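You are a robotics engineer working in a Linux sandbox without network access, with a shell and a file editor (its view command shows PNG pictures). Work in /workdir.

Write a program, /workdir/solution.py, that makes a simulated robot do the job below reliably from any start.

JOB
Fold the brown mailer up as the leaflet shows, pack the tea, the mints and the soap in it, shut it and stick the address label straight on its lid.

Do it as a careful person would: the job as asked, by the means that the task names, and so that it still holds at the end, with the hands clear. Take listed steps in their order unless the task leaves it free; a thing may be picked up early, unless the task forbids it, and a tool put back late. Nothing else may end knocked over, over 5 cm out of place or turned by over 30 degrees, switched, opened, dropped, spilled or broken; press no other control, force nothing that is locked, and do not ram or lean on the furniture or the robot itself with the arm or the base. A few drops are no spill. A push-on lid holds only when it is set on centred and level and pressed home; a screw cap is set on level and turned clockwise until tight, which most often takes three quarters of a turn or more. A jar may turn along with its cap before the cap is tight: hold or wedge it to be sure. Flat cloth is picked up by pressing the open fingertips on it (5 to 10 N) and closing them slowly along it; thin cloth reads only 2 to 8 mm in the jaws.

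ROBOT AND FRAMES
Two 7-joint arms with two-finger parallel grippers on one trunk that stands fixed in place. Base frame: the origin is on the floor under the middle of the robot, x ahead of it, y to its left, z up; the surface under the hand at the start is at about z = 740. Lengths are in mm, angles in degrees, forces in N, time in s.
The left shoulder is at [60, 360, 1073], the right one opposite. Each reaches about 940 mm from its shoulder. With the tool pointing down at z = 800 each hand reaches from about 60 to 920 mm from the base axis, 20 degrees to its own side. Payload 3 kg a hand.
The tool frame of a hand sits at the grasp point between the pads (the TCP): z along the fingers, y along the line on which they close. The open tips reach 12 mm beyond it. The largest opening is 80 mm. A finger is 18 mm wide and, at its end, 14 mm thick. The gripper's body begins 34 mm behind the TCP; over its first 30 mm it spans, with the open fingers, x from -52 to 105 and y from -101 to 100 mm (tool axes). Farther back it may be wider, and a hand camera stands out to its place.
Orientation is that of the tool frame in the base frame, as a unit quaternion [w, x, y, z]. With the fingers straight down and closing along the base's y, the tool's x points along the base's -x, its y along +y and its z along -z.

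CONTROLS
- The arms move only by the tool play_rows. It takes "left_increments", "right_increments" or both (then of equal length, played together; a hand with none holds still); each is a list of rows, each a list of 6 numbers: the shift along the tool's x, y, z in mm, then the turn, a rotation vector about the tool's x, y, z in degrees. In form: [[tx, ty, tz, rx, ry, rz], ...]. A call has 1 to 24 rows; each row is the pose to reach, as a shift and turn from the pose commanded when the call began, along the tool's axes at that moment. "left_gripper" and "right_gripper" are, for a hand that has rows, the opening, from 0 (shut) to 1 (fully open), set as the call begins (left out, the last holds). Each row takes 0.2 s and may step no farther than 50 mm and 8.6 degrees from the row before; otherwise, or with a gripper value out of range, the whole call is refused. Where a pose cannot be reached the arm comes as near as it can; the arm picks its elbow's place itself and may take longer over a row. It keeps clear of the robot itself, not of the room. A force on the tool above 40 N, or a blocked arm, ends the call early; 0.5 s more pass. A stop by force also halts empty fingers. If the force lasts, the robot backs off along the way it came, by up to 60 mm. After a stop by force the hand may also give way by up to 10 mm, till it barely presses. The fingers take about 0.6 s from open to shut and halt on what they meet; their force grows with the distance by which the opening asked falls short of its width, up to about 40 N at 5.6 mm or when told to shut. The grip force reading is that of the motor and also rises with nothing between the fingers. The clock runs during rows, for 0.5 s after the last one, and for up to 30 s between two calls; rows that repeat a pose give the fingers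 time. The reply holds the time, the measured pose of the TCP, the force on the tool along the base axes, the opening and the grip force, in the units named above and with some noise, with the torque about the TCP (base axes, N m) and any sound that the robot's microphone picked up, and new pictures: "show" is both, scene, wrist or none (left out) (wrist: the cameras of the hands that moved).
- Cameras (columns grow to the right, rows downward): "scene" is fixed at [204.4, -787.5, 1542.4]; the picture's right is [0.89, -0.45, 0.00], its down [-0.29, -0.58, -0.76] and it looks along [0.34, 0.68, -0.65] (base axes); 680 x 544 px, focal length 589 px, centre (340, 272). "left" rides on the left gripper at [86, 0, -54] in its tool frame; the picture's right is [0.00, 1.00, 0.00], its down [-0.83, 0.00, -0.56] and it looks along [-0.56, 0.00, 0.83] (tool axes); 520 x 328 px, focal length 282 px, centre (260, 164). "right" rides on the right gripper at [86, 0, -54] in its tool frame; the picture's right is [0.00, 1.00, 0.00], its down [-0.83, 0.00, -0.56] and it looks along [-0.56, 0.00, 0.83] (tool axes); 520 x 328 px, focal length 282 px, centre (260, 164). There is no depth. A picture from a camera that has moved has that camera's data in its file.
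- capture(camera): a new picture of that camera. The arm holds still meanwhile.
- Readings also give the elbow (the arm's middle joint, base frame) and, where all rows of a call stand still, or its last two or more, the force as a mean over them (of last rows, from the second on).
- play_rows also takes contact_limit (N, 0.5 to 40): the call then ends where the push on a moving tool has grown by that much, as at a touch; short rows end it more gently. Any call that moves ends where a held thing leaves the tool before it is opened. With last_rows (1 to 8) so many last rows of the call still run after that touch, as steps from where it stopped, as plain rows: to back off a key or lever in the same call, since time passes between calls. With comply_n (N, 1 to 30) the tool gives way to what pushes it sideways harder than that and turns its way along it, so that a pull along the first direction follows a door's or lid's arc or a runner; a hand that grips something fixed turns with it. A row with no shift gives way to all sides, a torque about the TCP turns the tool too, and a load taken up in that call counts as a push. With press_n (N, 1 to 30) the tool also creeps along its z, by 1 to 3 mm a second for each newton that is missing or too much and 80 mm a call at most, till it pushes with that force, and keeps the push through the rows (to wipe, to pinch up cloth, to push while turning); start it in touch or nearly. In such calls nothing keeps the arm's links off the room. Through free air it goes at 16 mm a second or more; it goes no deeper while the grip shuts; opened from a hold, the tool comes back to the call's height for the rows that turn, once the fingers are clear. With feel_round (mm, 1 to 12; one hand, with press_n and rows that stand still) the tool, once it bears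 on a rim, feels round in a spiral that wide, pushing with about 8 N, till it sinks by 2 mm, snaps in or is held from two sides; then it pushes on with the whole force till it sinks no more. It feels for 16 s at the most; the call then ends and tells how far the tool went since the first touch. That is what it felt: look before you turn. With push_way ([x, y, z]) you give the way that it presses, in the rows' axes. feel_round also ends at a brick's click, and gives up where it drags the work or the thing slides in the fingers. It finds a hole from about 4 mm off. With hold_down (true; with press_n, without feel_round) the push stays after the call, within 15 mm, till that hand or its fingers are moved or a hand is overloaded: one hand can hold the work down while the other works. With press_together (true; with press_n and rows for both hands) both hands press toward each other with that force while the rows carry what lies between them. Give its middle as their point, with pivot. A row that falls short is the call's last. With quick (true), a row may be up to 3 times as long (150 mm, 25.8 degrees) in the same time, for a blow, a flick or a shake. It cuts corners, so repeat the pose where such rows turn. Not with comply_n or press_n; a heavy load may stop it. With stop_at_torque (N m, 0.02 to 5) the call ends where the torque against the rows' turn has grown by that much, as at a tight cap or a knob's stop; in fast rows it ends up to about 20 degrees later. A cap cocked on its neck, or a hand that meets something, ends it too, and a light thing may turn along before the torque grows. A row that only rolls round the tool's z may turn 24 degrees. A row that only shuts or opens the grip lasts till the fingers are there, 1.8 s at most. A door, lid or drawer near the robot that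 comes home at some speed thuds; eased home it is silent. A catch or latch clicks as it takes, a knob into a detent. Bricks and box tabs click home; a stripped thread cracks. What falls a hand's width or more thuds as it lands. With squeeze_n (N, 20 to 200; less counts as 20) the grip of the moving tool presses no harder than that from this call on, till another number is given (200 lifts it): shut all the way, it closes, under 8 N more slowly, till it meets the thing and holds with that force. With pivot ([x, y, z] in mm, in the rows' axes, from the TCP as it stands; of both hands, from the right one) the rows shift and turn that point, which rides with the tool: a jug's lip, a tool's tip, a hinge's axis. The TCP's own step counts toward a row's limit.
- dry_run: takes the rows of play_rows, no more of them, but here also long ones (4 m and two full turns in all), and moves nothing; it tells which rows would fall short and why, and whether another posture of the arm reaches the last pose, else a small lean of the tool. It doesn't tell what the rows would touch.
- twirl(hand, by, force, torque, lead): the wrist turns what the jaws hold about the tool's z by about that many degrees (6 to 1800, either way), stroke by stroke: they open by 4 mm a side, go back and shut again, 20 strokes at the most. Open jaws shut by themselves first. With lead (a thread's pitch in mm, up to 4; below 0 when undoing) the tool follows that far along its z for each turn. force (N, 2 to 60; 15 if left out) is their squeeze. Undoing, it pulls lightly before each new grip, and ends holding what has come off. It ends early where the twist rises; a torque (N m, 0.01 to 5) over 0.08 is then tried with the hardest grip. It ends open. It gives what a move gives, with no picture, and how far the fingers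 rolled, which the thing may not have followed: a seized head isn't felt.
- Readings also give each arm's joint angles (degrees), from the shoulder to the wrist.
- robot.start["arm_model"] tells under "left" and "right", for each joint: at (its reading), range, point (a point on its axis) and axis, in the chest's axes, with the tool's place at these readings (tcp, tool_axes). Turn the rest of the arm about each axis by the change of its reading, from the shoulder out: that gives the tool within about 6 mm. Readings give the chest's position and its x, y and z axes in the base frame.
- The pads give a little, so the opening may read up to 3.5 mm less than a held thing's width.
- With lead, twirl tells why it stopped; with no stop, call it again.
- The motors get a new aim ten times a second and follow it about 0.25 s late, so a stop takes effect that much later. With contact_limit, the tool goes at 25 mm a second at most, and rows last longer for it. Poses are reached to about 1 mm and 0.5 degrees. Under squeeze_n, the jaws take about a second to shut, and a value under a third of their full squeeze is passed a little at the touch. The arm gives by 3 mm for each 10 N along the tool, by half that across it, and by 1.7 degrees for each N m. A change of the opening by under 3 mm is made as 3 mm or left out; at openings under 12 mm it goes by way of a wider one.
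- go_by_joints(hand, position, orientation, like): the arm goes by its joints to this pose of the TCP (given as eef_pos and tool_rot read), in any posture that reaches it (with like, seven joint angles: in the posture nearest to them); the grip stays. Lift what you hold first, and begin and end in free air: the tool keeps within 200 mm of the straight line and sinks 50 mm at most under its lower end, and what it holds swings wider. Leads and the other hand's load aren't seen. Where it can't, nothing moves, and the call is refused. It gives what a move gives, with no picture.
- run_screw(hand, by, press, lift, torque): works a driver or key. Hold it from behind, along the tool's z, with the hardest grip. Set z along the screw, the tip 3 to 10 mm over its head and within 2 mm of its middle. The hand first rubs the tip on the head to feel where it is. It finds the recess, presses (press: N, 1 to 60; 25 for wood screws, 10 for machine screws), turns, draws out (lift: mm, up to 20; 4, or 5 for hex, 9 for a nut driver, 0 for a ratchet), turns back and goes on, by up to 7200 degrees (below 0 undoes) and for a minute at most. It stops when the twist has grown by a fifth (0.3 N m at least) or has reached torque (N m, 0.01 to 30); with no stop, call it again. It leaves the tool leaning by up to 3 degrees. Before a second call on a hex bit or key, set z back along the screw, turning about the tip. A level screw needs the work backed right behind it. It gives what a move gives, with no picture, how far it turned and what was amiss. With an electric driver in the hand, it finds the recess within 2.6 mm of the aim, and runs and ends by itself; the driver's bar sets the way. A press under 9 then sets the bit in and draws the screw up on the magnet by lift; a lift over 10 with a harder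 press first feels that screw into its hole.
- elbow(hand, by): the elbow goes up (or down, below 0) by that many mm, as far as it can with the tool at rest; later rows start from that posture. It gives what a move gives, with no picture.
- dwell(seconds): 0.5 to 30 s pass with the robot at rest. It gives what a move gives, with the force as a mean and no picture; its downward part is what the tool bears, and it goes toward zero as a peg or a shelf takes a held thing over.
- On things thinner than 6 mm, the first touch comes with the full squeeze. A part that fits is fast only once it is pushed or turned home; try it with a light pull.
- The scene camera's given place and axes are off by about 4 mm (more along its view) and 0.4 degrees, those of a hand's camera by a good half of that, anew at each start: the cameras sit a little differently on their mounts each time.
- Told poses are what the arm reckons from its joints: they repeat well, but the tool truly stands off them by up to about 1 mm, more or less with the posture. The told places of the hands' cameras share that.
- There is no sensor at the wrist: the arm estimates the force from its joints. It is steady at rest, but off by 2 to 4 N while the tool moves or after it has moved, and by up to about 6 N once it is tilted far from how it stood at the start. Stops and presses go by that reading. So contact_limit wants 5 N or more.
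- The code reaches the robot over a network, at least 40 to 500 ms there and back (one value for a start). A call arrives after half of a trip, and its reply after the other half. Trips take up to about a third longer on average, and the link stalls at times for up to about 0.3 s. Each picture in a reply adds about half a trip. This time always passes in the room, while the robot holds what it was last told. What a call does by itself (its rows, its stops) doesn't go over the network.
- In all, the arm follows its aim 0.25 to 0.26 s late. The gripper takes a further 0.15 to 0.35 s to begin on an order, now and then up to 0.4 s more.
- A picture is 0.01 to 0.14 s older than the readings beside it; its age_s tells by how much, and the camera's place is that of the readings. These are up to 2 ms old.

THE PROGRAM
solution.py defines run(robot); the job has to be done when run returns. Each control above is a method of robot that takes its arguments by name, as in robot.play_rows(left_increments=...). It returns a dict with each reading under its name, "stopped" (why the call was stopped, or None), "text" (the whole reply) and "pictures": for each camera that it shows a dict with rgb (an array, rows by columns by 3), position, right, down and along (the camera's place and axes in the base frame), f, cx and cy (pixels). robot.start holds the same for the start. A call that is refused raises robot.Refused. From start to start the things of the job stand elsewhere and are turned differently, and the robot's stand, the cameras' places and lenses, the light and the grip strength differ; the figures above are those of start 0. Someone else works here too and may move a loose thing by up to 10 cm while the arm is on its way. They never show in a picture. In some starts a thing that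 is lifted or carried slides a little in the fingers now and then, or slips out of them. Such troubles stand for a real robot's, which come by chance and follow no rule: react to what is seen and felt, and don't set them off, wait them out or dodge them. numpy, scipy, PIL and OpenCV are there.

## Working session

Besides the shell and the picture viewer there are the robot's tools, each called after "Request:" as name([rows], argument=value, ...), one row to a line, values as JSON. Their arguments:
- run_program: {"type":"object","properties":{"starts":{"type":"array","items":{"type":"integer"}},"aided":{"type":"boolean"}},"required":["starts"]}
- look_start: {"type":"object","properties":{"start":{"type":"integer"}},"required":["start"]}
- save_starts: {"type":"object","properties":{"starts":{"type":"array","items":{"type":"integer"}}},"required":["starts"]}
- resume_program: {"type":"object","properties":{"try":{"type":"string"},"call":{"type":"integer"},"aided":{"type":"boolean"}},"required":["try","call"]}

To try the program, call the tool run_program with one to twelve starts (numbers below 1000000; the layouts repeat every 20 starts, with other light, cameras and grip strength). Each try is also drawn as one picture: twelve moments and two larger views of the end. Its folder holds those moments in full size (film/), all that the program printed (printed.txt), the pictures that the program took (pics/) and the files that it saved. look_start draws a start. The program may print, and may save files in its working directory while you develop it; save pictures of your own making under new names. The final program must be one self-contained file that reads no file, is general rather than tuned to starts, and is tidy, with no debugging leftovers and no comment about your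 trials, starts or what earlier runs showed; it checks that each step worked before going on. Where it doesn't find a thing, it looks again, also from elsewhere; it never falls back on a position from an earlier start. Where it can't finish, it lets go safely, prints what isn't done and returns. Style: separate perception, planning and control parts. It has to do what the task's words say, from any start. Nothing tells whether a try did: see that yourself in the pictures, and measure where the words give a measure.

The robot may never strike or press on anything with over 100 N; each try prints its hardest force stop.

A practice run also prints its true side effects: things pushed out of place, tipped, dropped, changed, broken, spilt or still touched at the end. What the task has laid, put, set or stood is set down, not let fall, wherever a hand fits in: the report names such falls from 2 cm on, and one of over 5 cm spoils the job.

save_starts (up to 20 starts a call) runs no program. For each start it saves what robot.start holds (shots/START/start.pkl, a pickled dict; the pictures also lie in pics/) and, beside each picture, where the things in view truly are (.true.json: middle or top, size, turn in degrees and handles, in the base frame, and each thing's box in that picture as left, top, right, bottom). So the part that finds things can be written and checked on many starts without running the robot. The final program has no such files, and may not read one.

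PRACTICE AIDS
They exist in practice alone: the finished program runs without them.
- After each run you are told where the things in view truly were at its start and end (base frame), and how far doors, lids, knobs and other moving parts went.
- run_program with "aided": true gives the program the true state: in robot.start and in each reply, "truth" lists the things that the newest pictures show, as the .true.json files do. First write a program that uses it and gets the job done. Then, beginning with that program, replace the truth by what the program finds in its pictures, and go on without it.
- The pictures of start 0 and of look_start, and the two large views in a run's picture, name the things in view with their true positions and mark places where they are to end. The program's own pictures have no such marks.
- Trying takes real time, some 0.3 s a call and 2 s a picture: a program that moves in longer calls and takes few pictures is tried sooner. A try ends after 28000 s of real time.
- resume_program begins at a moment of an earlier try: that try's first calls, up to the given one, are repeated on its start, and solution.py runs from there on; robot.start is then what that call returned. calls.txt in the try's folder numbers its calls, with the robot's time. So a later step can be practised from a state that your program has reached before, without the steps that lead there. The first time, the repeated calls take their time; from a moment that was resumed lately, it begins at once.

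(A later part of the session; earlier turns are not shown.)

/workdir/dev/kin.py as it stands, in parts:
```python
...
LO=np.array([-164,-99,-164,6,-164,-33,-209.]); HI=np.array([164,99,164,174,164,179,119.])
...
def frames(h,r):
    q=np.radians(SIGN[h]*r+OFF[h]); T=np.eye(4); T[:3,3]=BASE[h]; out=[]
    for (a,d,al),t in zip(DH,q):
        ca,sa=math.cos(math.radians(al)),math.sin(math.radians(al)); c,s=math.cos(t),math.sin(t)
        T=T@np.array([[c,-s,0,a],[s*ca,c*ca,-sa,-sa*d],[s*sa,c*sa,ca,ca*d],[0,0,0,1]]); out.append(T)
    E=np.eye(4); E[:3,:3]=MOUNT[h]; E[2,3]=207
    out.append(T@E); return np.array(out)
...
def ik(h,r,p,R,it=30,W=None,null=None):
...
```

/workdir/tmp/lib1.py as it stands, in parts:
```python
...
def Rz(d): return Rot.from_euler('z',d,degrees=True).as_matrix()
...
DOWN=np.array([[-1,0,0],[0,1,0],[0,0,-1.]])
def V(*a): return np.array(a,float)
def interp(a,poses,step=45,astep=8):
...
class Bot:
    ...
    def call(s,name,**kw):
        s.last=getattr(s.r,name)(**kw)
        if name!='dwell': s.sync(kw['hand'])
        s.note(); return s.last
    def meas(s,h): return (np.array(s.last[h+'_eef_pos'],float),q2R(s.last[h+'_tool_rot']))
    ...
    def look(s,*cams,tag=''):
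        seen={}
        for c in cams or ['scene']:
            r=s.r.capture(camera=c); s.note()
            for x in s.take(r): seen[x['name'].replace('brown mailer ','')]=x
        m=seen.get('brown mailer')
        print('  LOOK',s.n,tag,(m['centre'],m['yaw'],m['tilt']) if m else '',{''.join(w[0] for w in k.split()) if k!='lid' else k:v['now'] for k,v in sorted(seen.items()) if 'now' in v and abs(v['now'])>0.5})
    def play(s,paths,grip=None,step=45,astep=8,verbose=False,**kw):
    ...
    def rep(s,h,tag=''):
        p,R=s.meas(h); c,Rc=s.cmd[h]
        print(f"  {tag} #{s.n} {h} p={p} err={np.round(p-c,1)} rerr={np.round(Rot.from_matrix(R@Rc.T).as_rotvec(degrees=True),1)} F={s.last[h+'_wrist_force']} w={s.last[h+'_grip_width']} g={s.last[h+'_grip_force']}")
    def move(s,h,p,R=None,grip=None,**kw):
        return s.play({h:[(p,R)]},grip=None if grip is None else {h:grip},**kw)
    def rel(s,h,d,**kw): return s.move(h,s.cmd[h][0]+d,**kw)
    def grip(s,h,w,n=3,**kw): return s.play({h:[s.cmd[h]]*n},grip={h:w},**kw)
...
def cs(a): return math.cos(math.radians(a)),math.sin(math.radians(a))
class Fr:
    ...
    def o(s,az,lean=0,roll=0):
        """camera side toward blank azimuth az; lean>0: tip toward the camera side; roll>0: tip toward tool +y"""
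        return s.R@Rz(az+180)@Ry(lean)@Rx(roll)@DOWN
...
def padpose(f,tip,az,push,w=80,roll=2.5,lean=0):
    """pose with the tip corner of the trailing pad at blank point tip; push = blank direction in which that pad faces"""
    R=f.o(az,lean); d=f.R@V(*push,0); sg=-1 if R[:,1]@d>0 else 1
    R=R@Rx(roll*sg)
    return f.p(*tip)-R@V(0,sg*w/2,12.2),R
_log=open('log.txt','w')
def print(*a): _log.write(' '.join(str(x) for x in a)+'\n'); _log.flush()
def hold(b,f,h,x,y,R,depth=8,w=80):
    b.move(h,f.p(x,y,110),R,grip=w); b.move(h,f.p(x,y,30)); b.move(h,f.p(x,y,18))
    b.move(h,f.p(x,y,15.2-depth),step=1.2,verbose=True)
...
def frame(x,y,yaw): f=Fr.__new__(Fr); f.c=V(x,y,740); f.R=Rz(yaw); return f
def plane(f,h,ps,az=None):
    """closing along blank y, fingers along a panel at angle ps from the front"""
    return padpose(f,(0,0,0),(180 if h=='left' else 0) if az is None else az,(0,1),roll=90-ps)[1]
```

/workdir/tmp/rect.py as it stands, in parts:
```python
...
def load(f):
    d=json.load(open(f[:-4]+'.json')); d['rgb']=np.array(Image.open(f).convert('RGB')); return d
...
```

View /workdir/tmp/a.png

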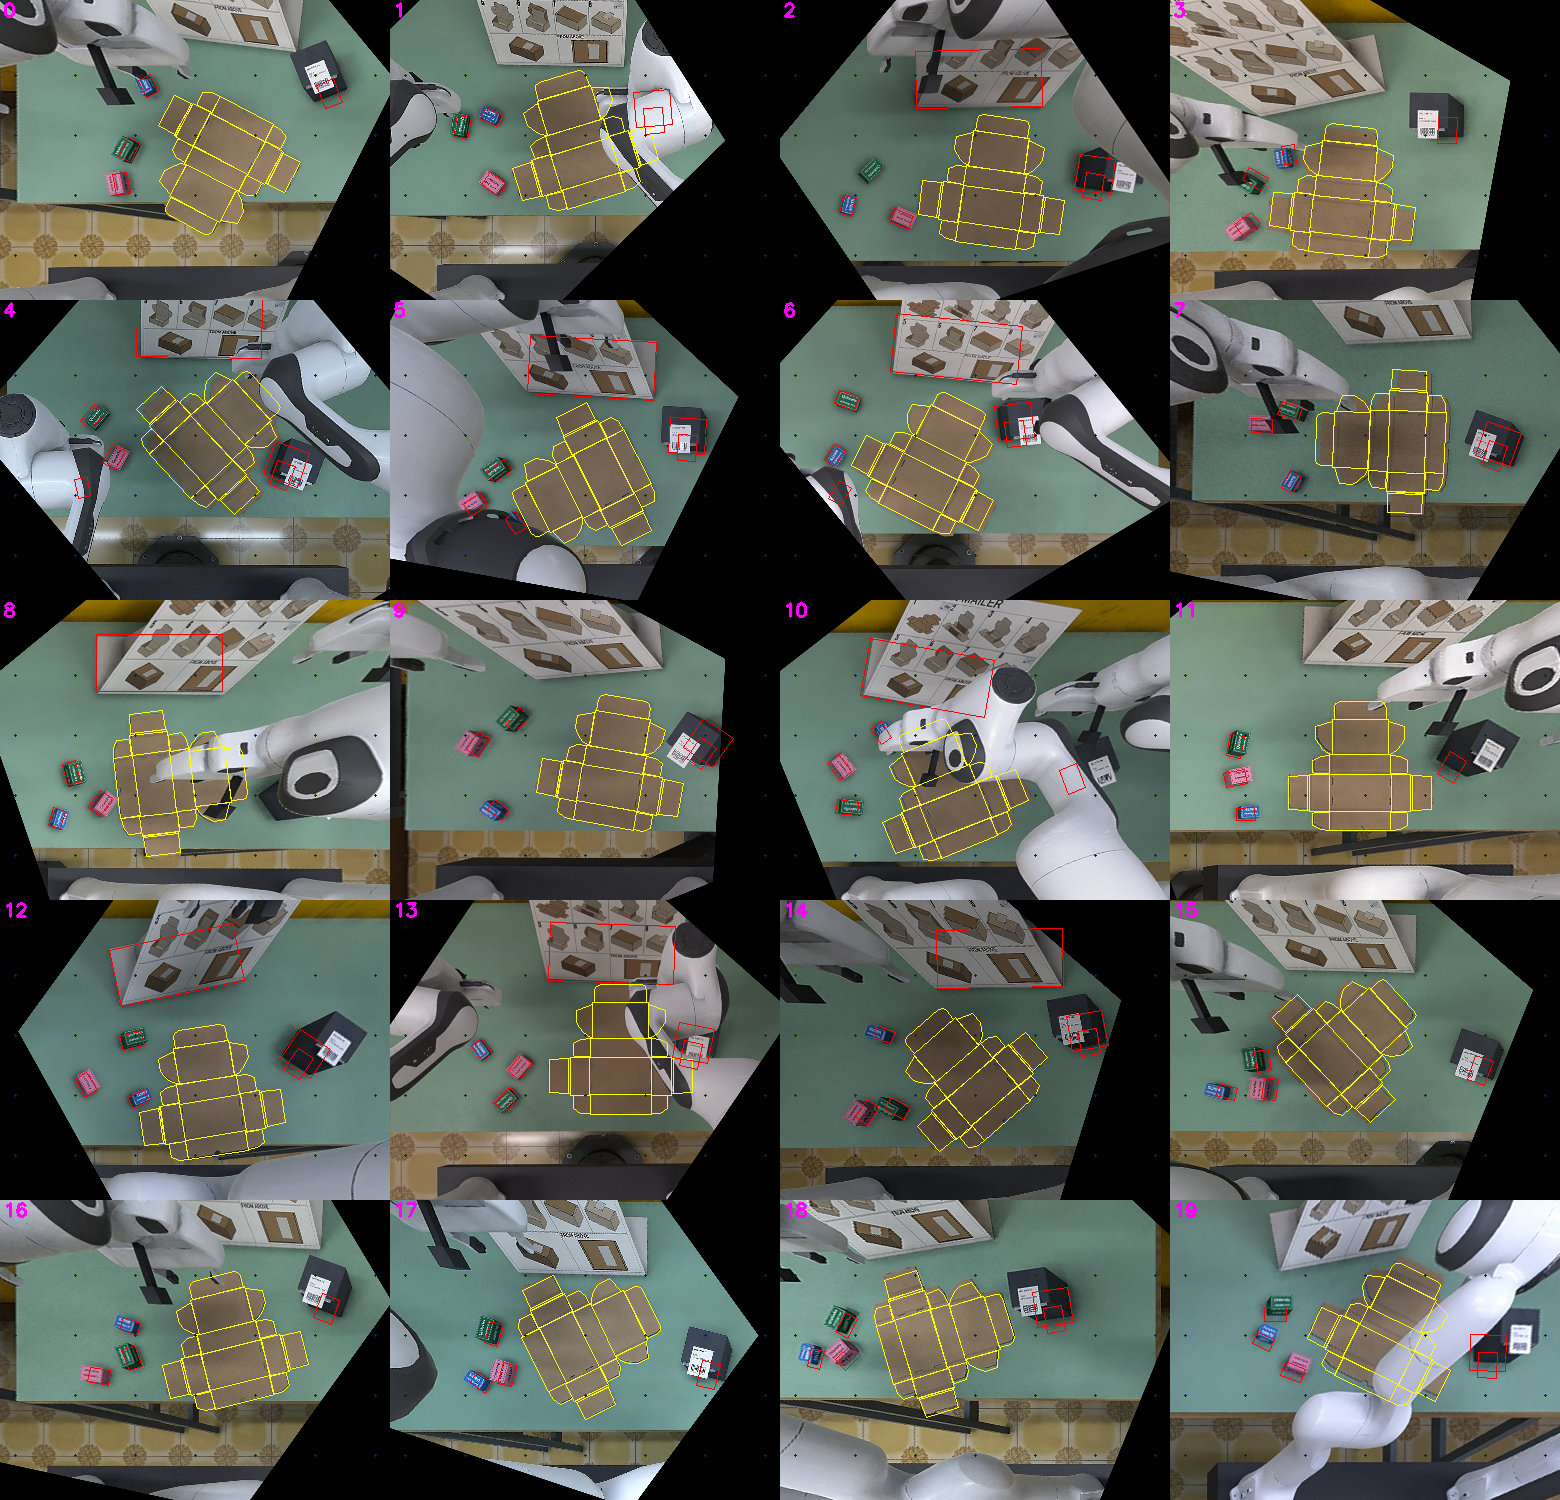

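```bash
cd /workdir; cat >> tmp/lib1.py <<'E'
def drag(b,f,g,h='right'):
    az=0 if h=='right' else 180
    hold(b,f,h,0,20,f.o(az),depth=5)
    b.move(h,g.p(0,20,10.2),g.o(az),step=20,astep=4); b.rel(h,V(0,0,60))
def fe(f,x,a,r,roll,w=80,ov=0): c,s=cs(a); return padpose(f,(x,61.5-r*c-1.5*s,r*s+1.5-1.5*c-ov),180,(0,1),roll=roll,w=w)
def press_back(b,f,x):
    b.move('right',f.p(x,90,30)); b.move('right',f.p(x,90,19)); b.move('right',f.p(x,86,10),step=1.2,verbose=True)
def pass1(b,f):
    e=lambda a,r,roll:fe(f,-25,a,r,roll,ov=-0.6)
    p,R=e(0,195,2.5); RH=f.o(-90,35)
    b.play({'right':[(f.p(-15,90,120),RH)],'left':[(p+V(0,0,130),R)]},grip={'right':80,'left':80})
    press_back(b,f,-15)
    b.move('left',p+V(0,0,20)); b.move('left',p+V(0,0,4))
    b.move('left',e(0,191,2.5)[0]-V(0,0,0.7),step=1,verbose=True)
    b.move('left',e(0,180.5,2.5)[0]-V(0,0,0.7),step=1,verbose=True)
    ro=lambda a:min(2.5+a,25)
    b.play({'left':[e(a,180.5,ro(a)) for a in (0,.5,1,2,3,4,5.5,7,8.5,10,*range(12,41,2))]},verbose=True); b.look(tag='40')
    b.play({'left':[e(a,np.interp(a,[14,22,40],[196,184,180.5]),ro(a)) for a in np.arange(38,13,-2)]},verbose=True); b.look(tag='free')
def swing(f,x,be,lead=0,dz=0,r=53):
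    c,s=cs(be); C,S=cs(be+lead); return (f.p(x,61.5-123*c-r*C,1.5+123*s+r*S+dz),plane(f,'left',be+lead))
E
cat > tmp/body.py <<'E'
def run(robot):
    b=Bot(robot); b.look(); f=Fr(b); g=frame(440,10,-90)
    drag(b,f,g); b.look(tag='dragged'); f=Fr(b) if b.T['brown mailer']['yaw']!=-100 else g
    pass1(b,f); f.c=f.p(0,3,0); X=-75
    b.play({'right':[(f.p(-15,90,26),None),(f.p(55,90,26),None)]}); press_back(b,f,55)
    b.play({'left':[fe(f,X,14,230,30,44),fe(f,X,5,230,30,44),fe(f,X,5,174,30,44)]},grip={'left':44})
    b.play({'left':[fe(f,X,a,170,35,44) for a in np.arange(10,46,5)]+[fe(f,X,48,168,35,44)]},verbose=True); b.look(tag='48')
    b.play({'left':[swing(f,X,54,4)]}); b.grip('left',0,n=5,verbose=True); b.look(tag='pinched')
    b.play({'left':[swing(f,X,a,4,dz=-np.interp(a,[54,74],[0,5])) for a in np.arange(58,75,4)]},verbose=True); b.look(tag='74')
    b.play({'right':[(f.p(55,100,30),None),(f.p(150,170,90),None),(f.p(330,100,250),f.o(-90))]}); b.rep('left'); b.look(tag='holder gone')
    b.play({'left':[swing(f,X,a,4,dz=-5) for a in np.arange(78,103,4)]},verbose=True); b.look(tag='102')
    b.play({'left':[swing(f,X,a,4-(a-102)/4,dz=-5) for a in np.arange(106,131,4)]},verbose=True); b.look(tag='130')
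E
./mk < tmp/body.py; python dev/fake.py 9
```

```text
calls 39 flagged 4
[call 9] gap (-22.9, 'link7', 'l5c') low (76.9, 'shank', 'right') short 0.0 {'l': [33, 0, 16, 151, -4, 27, -37], 'r': [28, 43, 7, 86, 14, 81, 29]}
[call 16] gap (15.7, 'cable', 'cam') low (16.5, 'shank', 'left') short 0.0 {'l': [38, 25, 5, 145, -26, 9, -22]}
[call 17] gap (17.5, 'cable', 'cam') low (17.2, 'shank', 'left') short 0.0 {'l': [80, 5, -38, 149, -61, 16, 11]}
[call 32] gap (17.6, 'body', 'l5c') low (138.5, 'body', 'left') short 0.0 {'l': [92, 5, -56, 147, -8, 21, -47]}
```

```bash
cd /workdir; python - <<'E'
s=open('tmp/lib1.py').read()
s=s.replace("""    b.play({'right':[(f.p(-15,90,120),RH)],'left':[(p+V(0,0,130),R)]},grip={'right':80,'left':80})
    press_back(b,f,-15)
""","""    b.play({'right':[(f.p(-15,90,80),RH)]},grip={'right':80})
    press_back(b,f,-15)
    b.play({'left':[(p+V(-20,120,130),R),(p+V(0,0,60),R)]},grip={'left':80})
""")
open('tmp/lib1.py','w').write(s)
E
./mk < tmp/body.py; python dev/fake.py 9
```

```text
calls 40 flagged 5
[call 9] gap (-12.7, 'body', 'l5c') low (70.2, 'shank', 'right') short 0.0 {'r': [28, 47, 7, 85, 14, 78, 28]}
[call 27] gap (93.3, 'body', 'cam') low (20.2, 'body', 'left') short 0.0 {'l': [121, 60, -71, 155, -59, -31, 40]}
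[call 17] gap (15.8, 'cable', 'cam') low (16.5, 'shank', 'left') short 0.0 {'l': [41, 25, 3, 145, -22, 8, -25]}
[call 18] gap (17.5, 'cable', 'cam') low (17.2, 'shank', 'left') short 0.0 {'l': [92, 6, -49, 150, -58, 14, 9]}
```

```bash
cd /workdir; cat dev/kin.py; python - <<'E'
import pickle
for s in (0,2,5,9,13,19):
    st=pickle.load(open(f'shots/{s}/start.pkl','rb'))
    print(s,st['left_eef_pos'],st['right_eef_pos'],st['chest position'],st['left_joint angles'])
print(st['arm_model']['left'])
E
```

```text
import numpy as np, math
from scipy.spatial.transform import Rotation as Rot
DH=[(0,333,0),(0,0,-90),(0,316,90),(82.5,0,90),(-82.5,384,-90),(0,0,90),(88,0,90)]
SIGN={'right':np.array([1,1,1,-1,1,-1,1.]),'left':np.array([-1,1,-1,-1,-1,-1,-1.])}
OFF={'right':np.array([0,0,0,0,0,180,45.]),'left':np.array([0,0,0,0,0,180,-45.])}
BASE={'right':np.array([60,-360,740.]),'left':np.array([60,360,740.])}
LO=np.array([-164,-99,-164,6,-164,-33,-209.]); HI=np.array([164,99,164,174,164,179,119.])
def _rz(d):
    c,s=math.cos(math.radians(d)),math.sin(math.radians(d)); return np.array([[c,-s,0],[s,c,0],[0,0,1.]])
MOUNT={'right':_rz(-45+180),'left':_rz(45+180)}
def frames(h,r):
    q=np.radians(SIGN[h]*r+OFF[h]); T=np.eye(4); T[:3,3]=BASE[h]; out=[]
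    for (a,d,al),t in zip(DH,q):
        ca,sa=math.cos(math.radians(al)),math.sin(math.radians(al)); c,s=math.cos(t),math.sin(t)
        T=T@np.array([[c,-s,0,a],[s*ca,c*ca,-sa,-sa*d],[s*sa,c*sa,ca,ca*d],[0,0,0,1]]); out.append(T)
    E=np.eye(4); E[:3,:3]=MOUNT[h]; E[2,3]=207
    out.append(T@E); return np.array(out)
def jac(h,F):
    z=F[:7,:3,2]*SIGN[h][:,None]; p=F[:7,:3,3]
    return np.vstack([np.cross(z,F[7,:3,3]-p).T/1000,z.T])
def ik(h,r,p,R,it=30,W=None,null=None):
    r=np.array(r,float); W=np.ones(7) if W is None else W
    for i in range(it):
        F=frames(h,r); e=np.r_[(p-F[7,:3,3])/1000,Rot.from_matrix(R@F[7,:3,:3].T).as_rotvec()]
        if np.linalg.norm(e)<1e-5: break
        J=jac(h,F); w=W.copy()
        for k in range(2):
            dq=np.degrees((w[:,None]*J.T)@np.linalg.solve(J@(w[:,None]*J.T)+1e-5*np.eye(6),e))
            hit=((r+dq>HI)|(r+dq<LO))&(w>1e-6)
            if not hit.any(): break
            w[hit]=1e-9
        r=np.clip(r+dq*min(1,10/max(1e-9,np.abs(dq).max())),LO,HI)
    F=frames(h,r)
    return r,np.linalg.norm(p-F[7,:3,3]),np.degrees(np.linalg.norm(Rot.from_matrix(R@F[7,:3,:3].T).as_rotvec()))
def track(h,r,poses,**k):
    out=[]
    for p,R in poses:
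        r,ep,ea=ik(h,r,p,R,**k); out.append((r,ep,ea))
    return out
0 [535.8, 234.4, 1004.6] [566.3, -250.2, 1065.6] [-0.2, -0.1, 1073.2] [9.4, -4.7, 5.3, 134.6, 0.6, 50.1, 14.3]
2 [553.6, 387.8, 1058.8] [618.4, -181.8, 1033.7] [-0.0, -0.0, 1072.8] [-3.4, -8.2, 0.2, 130.0, 0.0, 58.2, -3.2]
5 [570.5, 359.4, 1066.1] [652.7, -242.4, 1069.6] [0.1, 0.1, 1072.9] [0.1, -5.9, 0.0, 126.3, 0.0, 59.7, 0.1]
9 [487.3, 192.3, 1030.0] [633.2, -223.1, 1077.0] [0.1, 0.1, 1072.8] [14.5, -12.3, 6.8, 138.8, 1.8, 53.5, 20.0]
13 [615.0, 261.7, 985.4] [611.7, -246.4, 999.2] [-0.1, 0.0, 1073.1] [6.0, 8.3, 4.2, 121.3, -0.8, 50.4, 10.6]
19 [636.0, 264.9, 1073.1] [635.6, -264.9, 1005.3] [-0.0, -0.1, 1073.0] [4.4, 6.1, 5.2, 110.6, -0.6, 63.4, 9.8]
{'at': [4.39, 6.09, 5.17, 110.57, -0.62, 63.38, 9.79], 'range': [[-164.0, 164.0], [-99.0, 99.0], [-164.0, 164.0], [6.0, 174.0], [-164.0, 164.0], [-33.0, 179.0], [-209.0, 119.0]], 'point': [[60.0, 360.0, 0.0], [60.0, 360.0, 0.0], [93.4, 357.4, 314.2], [174.3, 343.8, 305.5], [549.1, 279.9, 207.1], [549.1, 279.9, 207.1], [635.8, 264.9, 100.1]], 'axis': [[0.0, 0.0, -1.0], [0.0765, 0.9971, 0.0], [-0.1057, 0.0081, -0.9944], [0.1656, 0.9861, -0.0096], [-0.8808, 0.1523, 0.4482], [0.1704, 0.9854, 0.0002], [0.0001, -0.0002, 1.0]], 'slides': [False, False, False, False, False, False, False], 'tcp': [635.8, 264.9, 0.1], 'tool_axes': [[-1.0, 0.0003, 0.0001], [0.0003, 1.0, 0.0002], [-0.0001, 0.0002, -1.0]]}
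```

```bash
cd /workdir; python - <<'E'
s=open('tmp/lib1.py').read()
s=s.replace("min(2.5+a,25)","min(2.5+a,15)")
open('tmp/lib1.py','w').write(s)
E
cat > tmp/body.py <<'E'
def run(robot):
    b=Bot(robot); b.look(); f=Fr(b); g=frame(470,-30,-90)
    b.move('left',V(450,400,1000),DOWN@Rz(90))
    drag(b,f,g); b.look(tag='dragged'); f=Fr(b) if b.T['brown mailer']['yaw']!=-100 else g
    pass1(b,f); f.c=f.p(0,3,0); X=-75
    b.play({'right':[(f.p(-15,90,26),None),(f.p(55,90,26),None)]}); press_back(b,f,55)
    b.play({'left':[fe(f,X,14,215,25,44),fe(f,X,5,215,25,44),fe(f,X,5,176,25,44)]},grip={'left':44})
    b.play({'left':[fe(f,X,a,np.interp(a,[10,55],[176,168]),25,44) for a in np.arange(10,56,5)]},verbose=True); b.look(tag='55')
    b.play({'left':[swing(f,X,60,4)]}); b.grip('left',0,n=5,verbose=True); b.look(tag='pinched')
    b.play({'left':[swing(f,X,a,4,dz=-np.interp(a,[58,74],[0,5])) for a in np.arange(62,75,4)]},verbose=True); b.look(tag='74')
    b.play({'right':[(f.p(55,100,30),None),(f.p(150,170,90),None),(f.p(330,100,250),f.o(-90))]}); b.rep('left'); b.look(tag='holder gone')
    b.play({'left':[swing(f,X,a,4,dz=-5) for a in np.arange(78,103,4)]},verbose=True); b.look(tag='102')
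    b.play({'left':[swing(f,X,a,4-(a-102)/4,dz=-5) for a in np.arange(106,131,4)]},verbose=True); b.look(tag='130')
E
./mk < tmp/body.py; python dev/fake.py 9
```

```text
calls 41 flagged 9
[call 38] gap (285.7, 'l6', 'body') low (132.3, 'shank', 'left') short 209.8 {'l': [28, 41, -1, 114, -164, -33, 103]}
[call 40] gap (377.0, 'l5a', 'l5c') low (-32.5, 'body', 'left') short 174.4 {'l': [16, 56, 7, 115, -164, -33, 96]}
[call 34] gap (11.2, 'l6', 'l5b') low (150.9, 'body', 'left') short 52.4 {'l': [63, 32, -31, 109, -164, -33, 115]}
[call 29] gap (38.8, 'body', 'l5c') low (40.1, 'shank', 'left') short 0.0 {'l': [101, 44, -73, 119, -129, -33, 91]}
```

```bash
cd /workdir; cat >> dev/kin.py <<'E'
def family(h,p,R,seeds=None):
    """postures along the self-motion, from seeds with the elbow swung out and in"""
    out=[]
    for j1,j2,j3 in [(10,10,0),(-20,20,30),(-50,40,55),(-70,65,70),(45,20,-35),(80,40,-65),(100,65,-80)]:
        for j5,j6 in ((0,60),(70,50),(-70,50)):
            for j7 in (-130,-45,40):
                r,ep,ea=ik(h,[j1,j2,j3,125,j5,j6,j7],p,R,it=60)
                if ep<0.5 and ea<0.3 and all(np.abs(r-o).max()>12 for o in out): out.append(r)
    return out
def rate(h,r,poses):
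    js=[r]
    for p,R in poses:
        r,ep,ea=ik(h,r,p,R,it=12)
        if max(ep,ea)>0.5: return None
        js.append(r)
    js=np.array(js); return np.minimum(js-LO,HI-js).min(),np.abs(np.diff(js,axis=0)).max(),js
E
cat > tmp/t4.py <<'E'
import sys; sys.path+=['dev','tmp']
from geo import *
exec(open('tmp/lib1.py').read().replace("_log=open('log.txt','w')","").replace("def print(","def _p("))
import time
for x0,y0 in((470,-30),(380,0),(380,100),(520,0)):
    f=frame(x0,y0,-90); X=-75
    p,R=fe(f,-25,0,195,2.5)
    K=[(p+V(0,0,100),R),(p,R)]+[fe(f,-25,a,180,min(15,2.5+a)) for a in (10,25,40,14)]+[fe(f,X,5,215,25,44)]+[fe(f,X,a,172,25,44) for a in (5,20,40,55)]+[swing(f,X,a,4) for a in (60,75,90,102)]+[swing(f,X,130,-3)]
    P=interp(K[0],K[1:]); t=time.time(); F=family('left',*K[0]); print(x0,y0,len(F),len(P),round(time.time()-t,1))
    for r in sorted(F,key=lambda r:r[0]):
        o=rate('left',r,P)
        if o and o[0]>3: print('  ',r.round(),'margin',round(o[0]),'maxstep',round(o[1]),'end',o[2][-1].round(),'elbow',frames('left',r)[3][:3,3].round())
E
python tmp/t4.py
```

```text
470 -30 14 28 0.1
   [-30.  53.  77. 136. -72.  57.   6.] margin 24 maxstep 22 end [ -3.  75.  62.  51. -36. 107. -48.] elbow [ 328.  424. 1248.]
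   [-26.  40.  71. 137. -62.  46.   2.] margin 26 maxstep 22 end [ -0.  70.  52.  52. -27. 104. -51.] elbow [ 295.  386. 1299.]
   [-16.  27.  61. 139. -47.  35.  -7.] margin 27 maxstep 23 end [  5.  65.  37.  53. -14. 102. -55.] elbow [ 250.  339. 1338.]
   [ -4.  19.  50. 140. -34.  30. -16.] margin 28 maxstep 24 end [ 11.  62.  25.  53.  -4. 101. -60.] elbow [ 217.  307. 1354.]
   [  9.  15.  38. 141. -25.  27. -22.] margin 28 maxstep 26 end [ 17.  60.  13.  53.   5. 101. -64.] elbow [ 197.  288. 1361.]
   [ 26.  13.  22. 142. -15.  26. -29.] margin 27 maxstep 29 end [ 27.  60.  -6.  52.  19. 103. -70.] elbow [ 176.  269. 1364.]
   [ 38.  12.  11. 142. -10.  25. -33.] margin 21 maxstep 29 end [ 31.  61. -15.  52.  26. 104. -72.] elbow [ 165.  259. 1366.]
   [ 57.  12.  -7. 142.  -1.  25. -39.] margin 17 maxstep 23 end [ 36.  62. -24.  51.  33. 106. -75.] elbow [ 148.  245. 1366.]
   [ 76.  13. -25. 142.   8.  25. -46.] margin 17 maxstep 23 end [ 38.  64. -30.  51.  37. 107. -76.] elbow [ 128.  229. 1364.]
   [ 93.  16. -40. 141.  19.  26. -53.] margin 18 maxstep 23 end [ 40.  65. -35.  51.  41. 108. -77.] elbow [ 107.  211. 1360.]
   [116.  28. -62. 139.  43.  33. -70.] margin 21 maxstep 24 end [ 43.  67. -41.  50.  46. 110. -79.] elbow [  46.  166. 1335.]
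   [126.  42. -72. 137.  61.  45. -81.] margin 28 maxstep 23 end [ 44.  68. -46.  50.  50. 112. -80.] elbow [ -14.  127. 1289.]
   [132.  61. -80. 135.  75.  60. -87.] margin 19 maxstep 23 end [ 48.  73. -57.  49.  59. 115. -82.] elbow [ -69.   94. 1213.]
380 0 16 28 0.2
   [-43. -11. 105. 156.  22.  22. -49.] margin 10 maxstep 23 end [-119.  -49.  133.   89.   42.   96.  -88.] elbow [  57.  248. 1380.]
   [-38.  61.  85. 149. -81.  64.  18.] margin 13 maxstep 12 end [-26.  71.  73.  90. -40.  95. -35.] elbow [ 331.  467. 1221.]
   [-35.  38.  82. 151. -66.  44.  12.] margin 13 maxstep 25 end [  4.  41.  26.  92.   1.  84. -61.] elbow [ 274.  410. 1315.]
   [-30.  19.  78. 153. -46.  29.  -0.] margin 14 maxstep 28 end [ 10.  39.  19.  92.   5.  84. -64.] elbow [ 202.  348. 1367.]
   [-22.   9.  73. 155. -29.  23. -12.] margin 14 maxstep 27 end [ 16.  38.  11.  92.   9.  84. -67.] elbow [ 159.  315. 1381.]
   [  3.   3.  51. 156. -13.  21. -23.] margin 14 maxstep 27 end [ 26.  38.  -2.  92.  16.  85. -72.] elbow [ 127.  292. 1385.]
   [ 33.   2.  22. 156.  -8.  20. -27.] margin 14 maxstep 28 end [ 51.  43. -33.  90.  32.  91. -82.] elbow [ 117.  285. 1386.]
   [100.   3. -43. 156.  -1.  20. -32.] margin 7 maxstep 24 end [ 59.  48. -44.  90.  40.  95. -87.] elbow [ 102.  276. 1386.]
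   [115.   4. -57. 156.   3.  20. -35.] margin 8 maxstep 22 end [ 60.  48. -45.  90.  40.  96. -87.] elbow [  95.  271. 1385.]
   [128.   6. -69. 156.  11.  20. -40.] margin 9 maxstep 21 end [ 60.  49. -46.  89.  41.  96. -87.] elbow [  81.  262. 1384.]
   [138.  12. -76. 156.  25.  22. -50.] margin 10 maxstep 23 end [ 61.  49. -47.  89.  42.  96. -88.] elbow [  52.  245. 1378.]
   [146.  26. -79. 153.  50.  31. -68.] margin 11 maxstep 37 end [ 62.  50. -49.  89.  43.  97. -89.] elbow [ -21.  206. 1350.]
   [150.  48. -83. 150.  71.  49. -80.] margin 8 maxstep 12 end [ 66.  54. -55.  89.  47. 100. -91.] elbow [-109.  169. 1277.]
380 100 16 28 0.2
   [ 21. -10.  30. 170.  10.  17. -49.] margin 4 maxstep 39 end [ 46.  37. -34. 100.  27.  88. -90.] elbow [  63.  316. 1397.]
   [157.  48. -91. 164.  75.  48. -92.] margin 4 maxstep 16 end [ 62.  48. -55.  99.  40.  95. -99.] elbow [-122.  192. 1286.]
520 0 13 28 0.1
```

```bash
cd /workdir; cat >> tmp/lib1.py <<'E'
def R2q(R): x,y,z,w=Rot.from_matrix(R).as_quat(); return [float(w),float(x),float(y),float(z)]
def goj(b,h,p,R,like):
    b.call('go_by_joints',hand=h,position=[float(v) for v in p],orientation=R2q(R),like=[float(v) for v in like]); b.cmd[h]=b.meas(h)
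E
python - <<'E'
s=open('tmp/lib1.py').read()
s=s.replace("b.play({'left':[(p+V(-20,120,130),R),(p+V(0,0,60),R)]},grip={'left':80})","goj(b,'left',p+V(0,100,130),R,[-16,27,61,139,-47,35,-7]); b.play({'left':[(p+V(0,0,60),R)]},grip={'left':80})")
open('tmp/lib1.py','w').write(s)
s=open('tmp/body.py').read()
s=s.replace("frame(470,-30,-90)","frame(440,-20,-90)").replace("V(450,400,1000),DOWN@Rz(90)","V(450,400,1000)")
open('tmp/body.py','w').write(s)
E
./mk < tmp/body.py; python dev/fake.py 9
```

```text
calls 42 flagged 4
[call 35] gap (14.0, 'body', 'l5c') low (150.9, 'body', 'left') short 0.0 {'l': [3, 7, 34, 142, -26, 25, -31]}
[call 19] gap (15.7, 'cable', 'cam') low (16.5, 'shank', 'left') short 0.0 {'l': [6, 35, 36, 137, -62, 24, 5]}
[call 20] gap (17.5, 'cable', 'cam') low (17.2, 'shank', 'left') short 0.0 {'l': [1, 12, 43, 143, -49, 25, -2]}
[call 21] gap (17.9, 'cable', 'l5b') low (129.9, 'shank', 'left') short 0.0 {'l': [1, 12, 44, 143, -47, 25, -4]}
```

Request:
run_program(starts=[9], aided=true)

```text
start 9: the program crashed; ended at 9 s after 7 calls; force stops 1, the hardest at 40 N; side effects: wo box is still touched; picture: runs/031_start9/film.png
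truly, at the start (base frame, mm): brown mailer middle [424.0, -83.0, 741.0], turned -100.0 degrees; tea middle [649.0, 225.0, 750.0], turned 138.0 degrees; brown mailer inside top [428.0, -83.0, 743.0], turned -100.0 degrees; mints middle [349.0, 289.0, 749.0], turned -126.0 degrees; soap middle [568.0, 356.0, 750.0], turned -34.0 degrees; address label middle [539.0, -387.0, 815.0], turned -125.0 degrees; brown mailer left inner wall middle [460.0, 121.0, 741.0], turned to 0.0 degrees (shut 90.0, open 0.0); brown mailer left wall top middle [453.0, 87.0, 741.0], turned to 0.0 degrees (shut 90.0, open 0.0); brown mailer left outer wall middle [447.0, 51.0, 741.0], turned to 0.0 degrees (shut 90.0, open 0.0); brown mailer left back ear middle [537.0, 27.0, 741.0], turned to 0.0 degrees (shut 90.0, open 0.0); brown mailer right lid wing middle [588.0, -229.0, 741.0], turned to 0.0 degrees (shut 90.0, open 0.0); brown mailer left front ear middle [354.0, 59.0, 741.0], turned to -0.0 degrees (shut 90.0, open 0.0); brown mailer lid middle [607.0, -115.0, 741.0], turned to -0.0 degrees (shut 90.0, open 0.0); brown mailer tuck flap middle [695.0, -130.0, 741.0], turned to -0.0 degrees (shut 90.0, open 0.0); label feeder middle [573.0, -411.0, 777.0], turned -125.0 degrees; brown mailer right back ear middle [493.0, -224.0, 741.0], turned to 0.0 degrees (shut 90.0, open 0.0)
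truly, at the end (base frame, mm): brown mailer middle [425.0, -80.0, 742.0], turned -100.0 degrees; tea middle [649.0, 225.0, 750.0], turned 138.0 degrees; brown mailer inside top [429.0, -81.0, 743.0], turned -100.0 degrees; soap middle [568.0, 356.0, 750.0], turned -34.0 degrees; address label middle [539.0, -387.0, 815.0], turned -125.0 degrees; brown mailer back wall middle [518.0, -97.0, 741.0], turned to -0.0 degrees (shut 90.0, open 0.0); brown mailer front wall middle [333.0, -64.0, 742.0], turned to 0.0 degrees (shut 90.0, open 0.0); brown mailer left outer wall middle [448.0, 54.0, 742.0], turned to 0.0 degrees (shut 90.0, open 0.0); brown mailer right outer wall middle [402.0, -214.0, 742.0], turned to 0.0 degrees (shut 90.0, open 0.0); brown mailer left back ear middle [538.0, 29.0, 742.0], turned to 0.0 degrees (shut 90.0, open 0.0); brown mailer right back ear middle [495.0, -222.0, 742.0], turned to 0.0 degrees (shut 90.0, open 0.0); brown mailer lid middle [609.0, -112.0, 741.0], turned to 0.0 degrees (shut 90.0, open 0.0); brown mailer left wall top middle [454.0, 89.0, 742.0], turned to 0.0 degrees (shut 90.0, open 0.0); brown mailer right front ear middle [312.0, -190.0, 742.0], turned to 0.0 degrees (shut 90.0, open 0.0); brown mailer right wall top middle [396.0, -250.0, 742.0], turned to 0.0 degrees (shut 90.0, open 0.0); brown mailer left lid wing middle [629.0, 2.0, 742.0], turned to 0.0 degrees (shut 90.0, open 0.0)
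truly, parts that move: brown mailer left inner wall turns from 90 (shut) to 0 (open) degrees: 0 at the start, 0 to 0 on the way, 0 at the end; brown mailer left wall top turns from 90 (shut) to 0 (open) degrees: 0 at the start, 0 to 0 on the way, 0 at the end; brown mailer left outer wall turns from 90 (shut) to 0 (open) degrees: 0 at the start, 0 to 0 on the way, 0 at the end; brown mailer left back ear turns from 90 (shut) to 0 (open) degrees: 0 at the start, 0 to 0 on the way, 0 at the end; brown mailer right lid wing turns from 90 (shut) to 0 (open) degrees: 0 at the start, 0 to 0 on the way, 0 at the end; brown mailer left front ear turns from 90 (shut) to 0 (open) degrees: -0 at the start, -0 to -0 on the way, 0 at the end; brown mailer lid turns from 90 (shut) to 0 (open) degrees: -0 at the start, -0 to -0 on the way, 0 at the end; brown mailer tuck flap turns from 90 (shut) to 0 (open) degrees: -0 at the start, -0 to -0 on the way, -0 at the end
Traceback (most recent call last):
  File "solution.py", line 132, in run
    drag(b,f,g); b.look(tag='dragged'); f=Fr(b) if b.T['brown mailer']['yaw']!=-100 else g
    ~~~~^^^^^^^
  File "solution.py", line 108, in drag
    b.move(h,g.p(0,20,10.2),g.o(az),step=20,astep=4); b.rel(h,V(0,0,60))
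    ~~~~~~^^^^^^^^^^^^^^^^^^^^^^^^^^^^^^^^^^^^^^^^^^
  File "solution.py", line 76, in move
    return s.play({h:[(p,R)]},grip=None if grip is None else {h:grip},**kw)
           ~~~~~~^^^^^^^^^^^^^^^^^^^^^^^^^^^^^^^^^^^^^^^^^^^^^^^^^^^^^^^^^^
  File "solution.py", line 65, in play
    raise RuntimeError('short')
RuntimeError: short
```

```bash
cd /workdir; cat runs/031*/log.txt | cut -c1-200
```

```text
  LOOK 1  ([424.0, -83.0, 741.0], -100.0, 0) {}
   #6 right p=[443.7 -86.5 755.3] err=[ 0.  -0.   5.1] rerr=[ 0.2 -0.  -0.1] F=[-4.0, -1.4, 11.8] w=80.0 g=0.0
   TXT ['stopped in row 2 (right hand): the force on the tool passed its limit at 40 N (the readings are from after the stop); the commanded pose is now the measured one']
   #7 right p=[445.4 -82.6 754.9] err=[-14.6 -62.6   4.7] rerr=[ 0.   0.  -9.4] F=[-1.8, 0.8, -0.1] w=80.0 g=0.1
```

```bash
cd /workdir; grep -h "drag\|step=" runs/00[4-9]*/solution.py runs/01[0-3]*/solution.py | grep -i "drag" | sort -u | head -5; python - <<'E'
s=open('tmp/lib1.py').read()
s=s.replace("""    hold(b,f,h,0,20,f.o(az),depth=5)
    b.move(h,g.p(0,20,10.2),g.o(az),step=20,astep=4); b.rel(h,V(0,0,60))""","""    hold(b,f,h,0,20,f.o(az),depth=3)
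    b.move(h,g.p(0,20,12.2),g.o(az),step=6,astep=2,verbose=True); b.rel(h,V(0,0,60))""")
open('tmp/lib1.py','w').write(s)
E
./mk < tmp/body.py
```

```text
(no output)
```

Request:
run_program(starts=[9], aided=true)

```text
start 9: the program ran to its end; ended at 63 s after 42 calls; force stops 0; side effects: wo box front is still touched; picture: runs/032_start9/film.png
truly, at the start (base frame, mm): brown mailer middle [424.0, -83.0, 741.0], turned -100.0 degrees; tea middle [649.0, 225.0, 750.0], turned 138.0 degrees; brown mailer inside top [428.0, -83.0, 743.0], turned -100.0 degrees; mints middle [349.0, 289.0, 749.0], turned -126.0 degrees; soap middle [568.0, 356.0, 750.0], turned -34.0 degrees; address label middle [539.0, -387.0, 815.0], turned -125.0 degrees; brown mailer left inner wall middle [460.0, 121.0, 741.0], turned to 0.0 degrees (shut 90.0, open 0.0); brown mailer left wall top middle [453.0, 87.0, 741.0], turned to 0.0 degrees (shut 90.0, open 0.0); brown mailer left outer wall middle [447.0, 51.0, 741.0], turned to 0.0 degrees (shut 90.0, open 0.0); brown mailer left back ear middle [537.0, 27.0, 741.0], turned to 0.0 degrees (shut 90.0, open 0.0); brown mailer right lid wing middle [588.0, -229.0, 741.0], turned to 0.0 degrees (shut 90.0, open 0.0); brown mailer left front ear middle [354.0, 59.0, 741.0], turned to -0.0 degrees (shut 90.0, open 0.0); brown mailer lid middle [607.0, -115.0, 741.0], turned to -0.0 degrees (shut 90.0, open 0.0); brown mailer tuck flap middle [695.0, -130.0, 741.0], turned to -0.0 degrees (shut 90.0, open 0.0); label feeder middle [573.0, -411.0, 777.0], turned -125.0 degrees; brown mailer right back ear middle [493.0, -224.0, 741.0], turned to 0.0 degrees (shut 90.0, open 0.0)
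truly, at the end (base frame, mm): brown mailer middle [536.0, -55.0, 788.0], turned -99.0 degrees; tea middle [649.0, 225.0, 750.0], turned 138.0 degrees; brown mailer inside top [534.0, -55.0, 784.0], turned -99.0 degrees; mints middle [349.0, 289.0, 749.0], turned -126.0 degrees; soap middle [568.0, 356.0, 750.0], turned -34.0 degrees; address label middle [539.0, -387.0, 815.0], turned -125.0 degrees; brown mailer left front ear middle [615.0, 61.0, 859.0], turned to 0.0 degrees (shut 90.0, open 0.0); brown mailer front wall middle [595.0, -64.0, 860.0], turned to -3.7 degrees (shut 90.0, open 0.0); brown mailer left outer wall middle [557.0, 79.0, 788.0], turned to -0.3 degrees (shut 90.0, open 0.0); brown mailer left lid wing middle [638.0, 46.0, 742.0], turned to 0.1 degrees (shut 90.0, open 0.0); brown mailer left wall top middle [563.0, 115.0, 788.0], turned to -0.0 degrees (shut 90.0, open 0.0); brown mailer lid middle [619.0, -68.0, 742.0], turned to 0.4 degrees (shut 90.0, open 0.0); brown mailer left back ear middle [547.0, 72.0, 742.0], turned to 0.1 degrees (shut 90.0, open 0.0); brown mailer back wall middle [528.0, -54.0, 742.0], turned to 130.9 degrees (shut 90.0, open 0.0); brown mailer left inner wall middle [568.0, 150.0, 788.0], turned to -0.0 degrees (shut 90.0, open 0.0); brown mailer tuck flap middle [707.0, -82.0, 742.0], turned to -0.0 degrees (shut 90.0, open 0.0)
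truly, parts that move: brown mailer left inner wall turns from 90 (shut) to 0 (open) degrees: 0 at the start, 0 to 0 on the way, -0 at the end; brown mailer left wall top turns from 90 (shut) to 0 (open) degrees: 0 at the start, 0 to 0 on the way, -0 at the end; brown mailer left outer wall turns from 90 (shut) to 0 (open) degrees: 0 at the start, -0.3 to 2 on the way, -0.3 at the end; brown mailer left back ear turns from 90 (shut) to 0 (open) degrees: 0 at the start, 0 to 0.1 on the way, 0.1 at the end; brown mailer right lid wing turns from 90 (shut) to 0 (open) degrees: 0 at the start, 0 to 0.1 on the way, 0.1 at the end; brown mailer left front ear turns from 90 (shut) to 0 (open) degrees: -0 at the start, -0 to -0 on the way, 0 at the end; brown mailer lid turns from 90 (shut) to 0 (open) degrees: -0 at the start, -0 to 0.4 on the way, 0.4 at the end; brown mailer tuck flap turns from 90 (shut) to 0 (open) degrees: -0 at the start, -0 to -0 on the way, -0 at the end
```

```bash
cd /workdir; cat runs/032*/log.txt | cut -c1-200
```

```text
  LOOK 1  ([424.0, -83.0, 741.0], -100.0, 0) {}
   #6 right p=[443.6 -86.8 755.3] err=[-0.1 -0.3  3.1] rerr=[-0.1  0.1  0. ] F=[-3.1, -1.2, 7.1] w=80.0 g=0.0
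   #7 right p=[459.3 -20.4 754.9] err=[-0.7 -0.4  2.7] rerr=[-0.2 -0.  -0.2] F=[-0.4, -4.7, 8.6] w=80.0 g=0.1
  LOOK 9 dragged ([434.0, -39.0, 741.0], -99.0, 0) {}
   #13 right p=[524.  -38.  757.7] err=[ 2.7 -0.4  7.7] rerr=[-0.1 -0.2  0.1] F=[-0.5, -4.8, 19.2] w=80.0 g=0.1
   #18 left p=[348.6  -1.1 754.7] err=[-0.3 -0.9  0.9] rerr=[ 0.1 -0.  -0.3] F=[-1.6, -0.5, 1.3] w=80.0 g=0.1
   #19 left p=[354.3  -2.  754.2] err=[-5.  -0.1  0.4] rerr=[ 0.2  0.6 -0.4] F=[-12.7, 3.1, 3.0] w=80.1 g=0.1
   #21 left p=[392.7  -7.8 880.5] err=[-3.5 -0.1  1.4] rerr=[-0.   0.7 -0.4] F=[-6.9, 4.1, 3.6] w=80.0 g=0.2
  LOOK 22 40 ([449.0, -42.0, 778.0], -99.0, 36) {'bw': 35.7, 'fw': 8.1, 'low': 1.9, 'row': 1.8}
   #23 left p=[ 3.463e+02 -3.000e-01  8.102e+02] err=[ 0.8 -0.6  0. ] rerr=[-0.1 -0.3 -0.1] F=[0.4, -2.0, 0.4] w=80.0 g=0.1
  LOOK 24 free ([437.0, -40.0, 751.0], -99.0, 9) {'bw': 9.2, 'fw': 1.1, 'low': 2.0, 'row': 1.9}
   #28 right p=[ 516.1 -108.   757.9] err=[ 2.8 -0.8  7.9] rerr=[-0.2 -0.2  0.1] F=[-3.0, -7.4, 19.5] w=80.0 g=0.1
   #30 left p=[427.3  37.2 898.5] err=[-0.4 -0.7 -0.1] rerr=[-0.1 -0.1 -0.2] F=[1.3, -0.7, -1.1] w=44.2 g=0.5
  LOOK 31 55 ([462.0, -43.0, 792.0], -99.0, 54) {'bw': 54.0, 'fw': 4.4, 'low': 1.6, 'row': 2.1}
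   #33 left p=[425.5  37.4 895.8] err=[-0.2 -0.8  0.1] rerr=[ 0.1 -0.3 -0.4] F=[0.9, -1.0, 0.2] w=2.9 g=31.0
  LOOK 34 pinched ([467.0, -44.0, 795.0], -99.0, 60) {'bw': 59.8, 'fw': 3.5, 'low': 1.6, 'row': 2.0}
   #35 left p=[464.2  31.1 911. ] err=[-0.9 -0.9  4.4] rerr=[ 0.1 -0.1 -0.4] F=[-3.0, 1.0, 10.2] w=2.9 g=31.5
  LOOK 36 74 ([480.0, -46.0, 801.0], -100.0, 73) {'bw': 73.2, 'fw': 4.7, 'low': 1.6, 'row': 2.0}
   #37 left p=[464.   30.6 910.8] err=[-1.1 -1.4  4.2] rerr=[-0.  -0.1 -0.2] F=[-3.4, 2.0, 12.4] w=2.9 g=30.5
  LOOK 38 holder gone ([481.0, -46.0, 800.0], -99.0, 73) {'bw': 72.9, 'low': 1.5, 'row': 1.1}
   #39 left p=[549.9  16.6 913.3] err=[ 0.8 -2.1  5.5] rerr=[-0.1 -0.5 -0.4] F=[0.7, -0.4, 11.8] w=2.9 g=31.2
  LOOK 40 102 ([512.0, -51.0, 802.0], -99.0, 101) {'bw': 101.0, 'low': 1.0}
   #41 left p=[619.   6. 876.] err=[-0.  -1.6  2.9] rerr=[-0.1  0.1 -0.1] F=[-0.8, -0.4, 6.3] w=2.9 g=30.6
  LOOK 42 130 ([536.0, -55.0, 788.0], -99.0, 131) {'bw': 130.9, 'fw': -3.7}
```

```bash
cd /workdir
./mk 032 42 <<'E'
def run(robot):
    b=Bot(robot); f=frame(437.5,-39.5,-99); X=-75
    b.play({'left':[swing(f,X,a,128-a,dz=-4) for a in np.arange(133,143,3)]},verbose=True); b.look(tag='142')
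    b.grip('left',30,n=5,verbose=True); b.look(tag='open')
    b.play({'left':[fe(f,X,a,166,np.interp(a,[135,165],[-38,0]),30) for a in np.arange(138,166,3)]},verbose=True); b.look(tag='165')
    b.play({'left':[fe(f,X,a,166,0,30) for a in np.arange(166.5,178,1.5)]},verbose=True); b.look(tag='177')
    b.play({'left':[fe(f,X,a,np.interp(a,[90,170],[175,166]),0,30) for a in np.arange(170,69,-5)]},verbose=True); b.look(tag='back')
E
python dev/fake.py 9
```

```text
calls 52 flagged 1
[call 43] gap (237.1, 'l5c', 'body') low (85.1, 'body', 'left') short 6.9 {'l': [23, 74, 14, 31, 0, 111, -67]}
```

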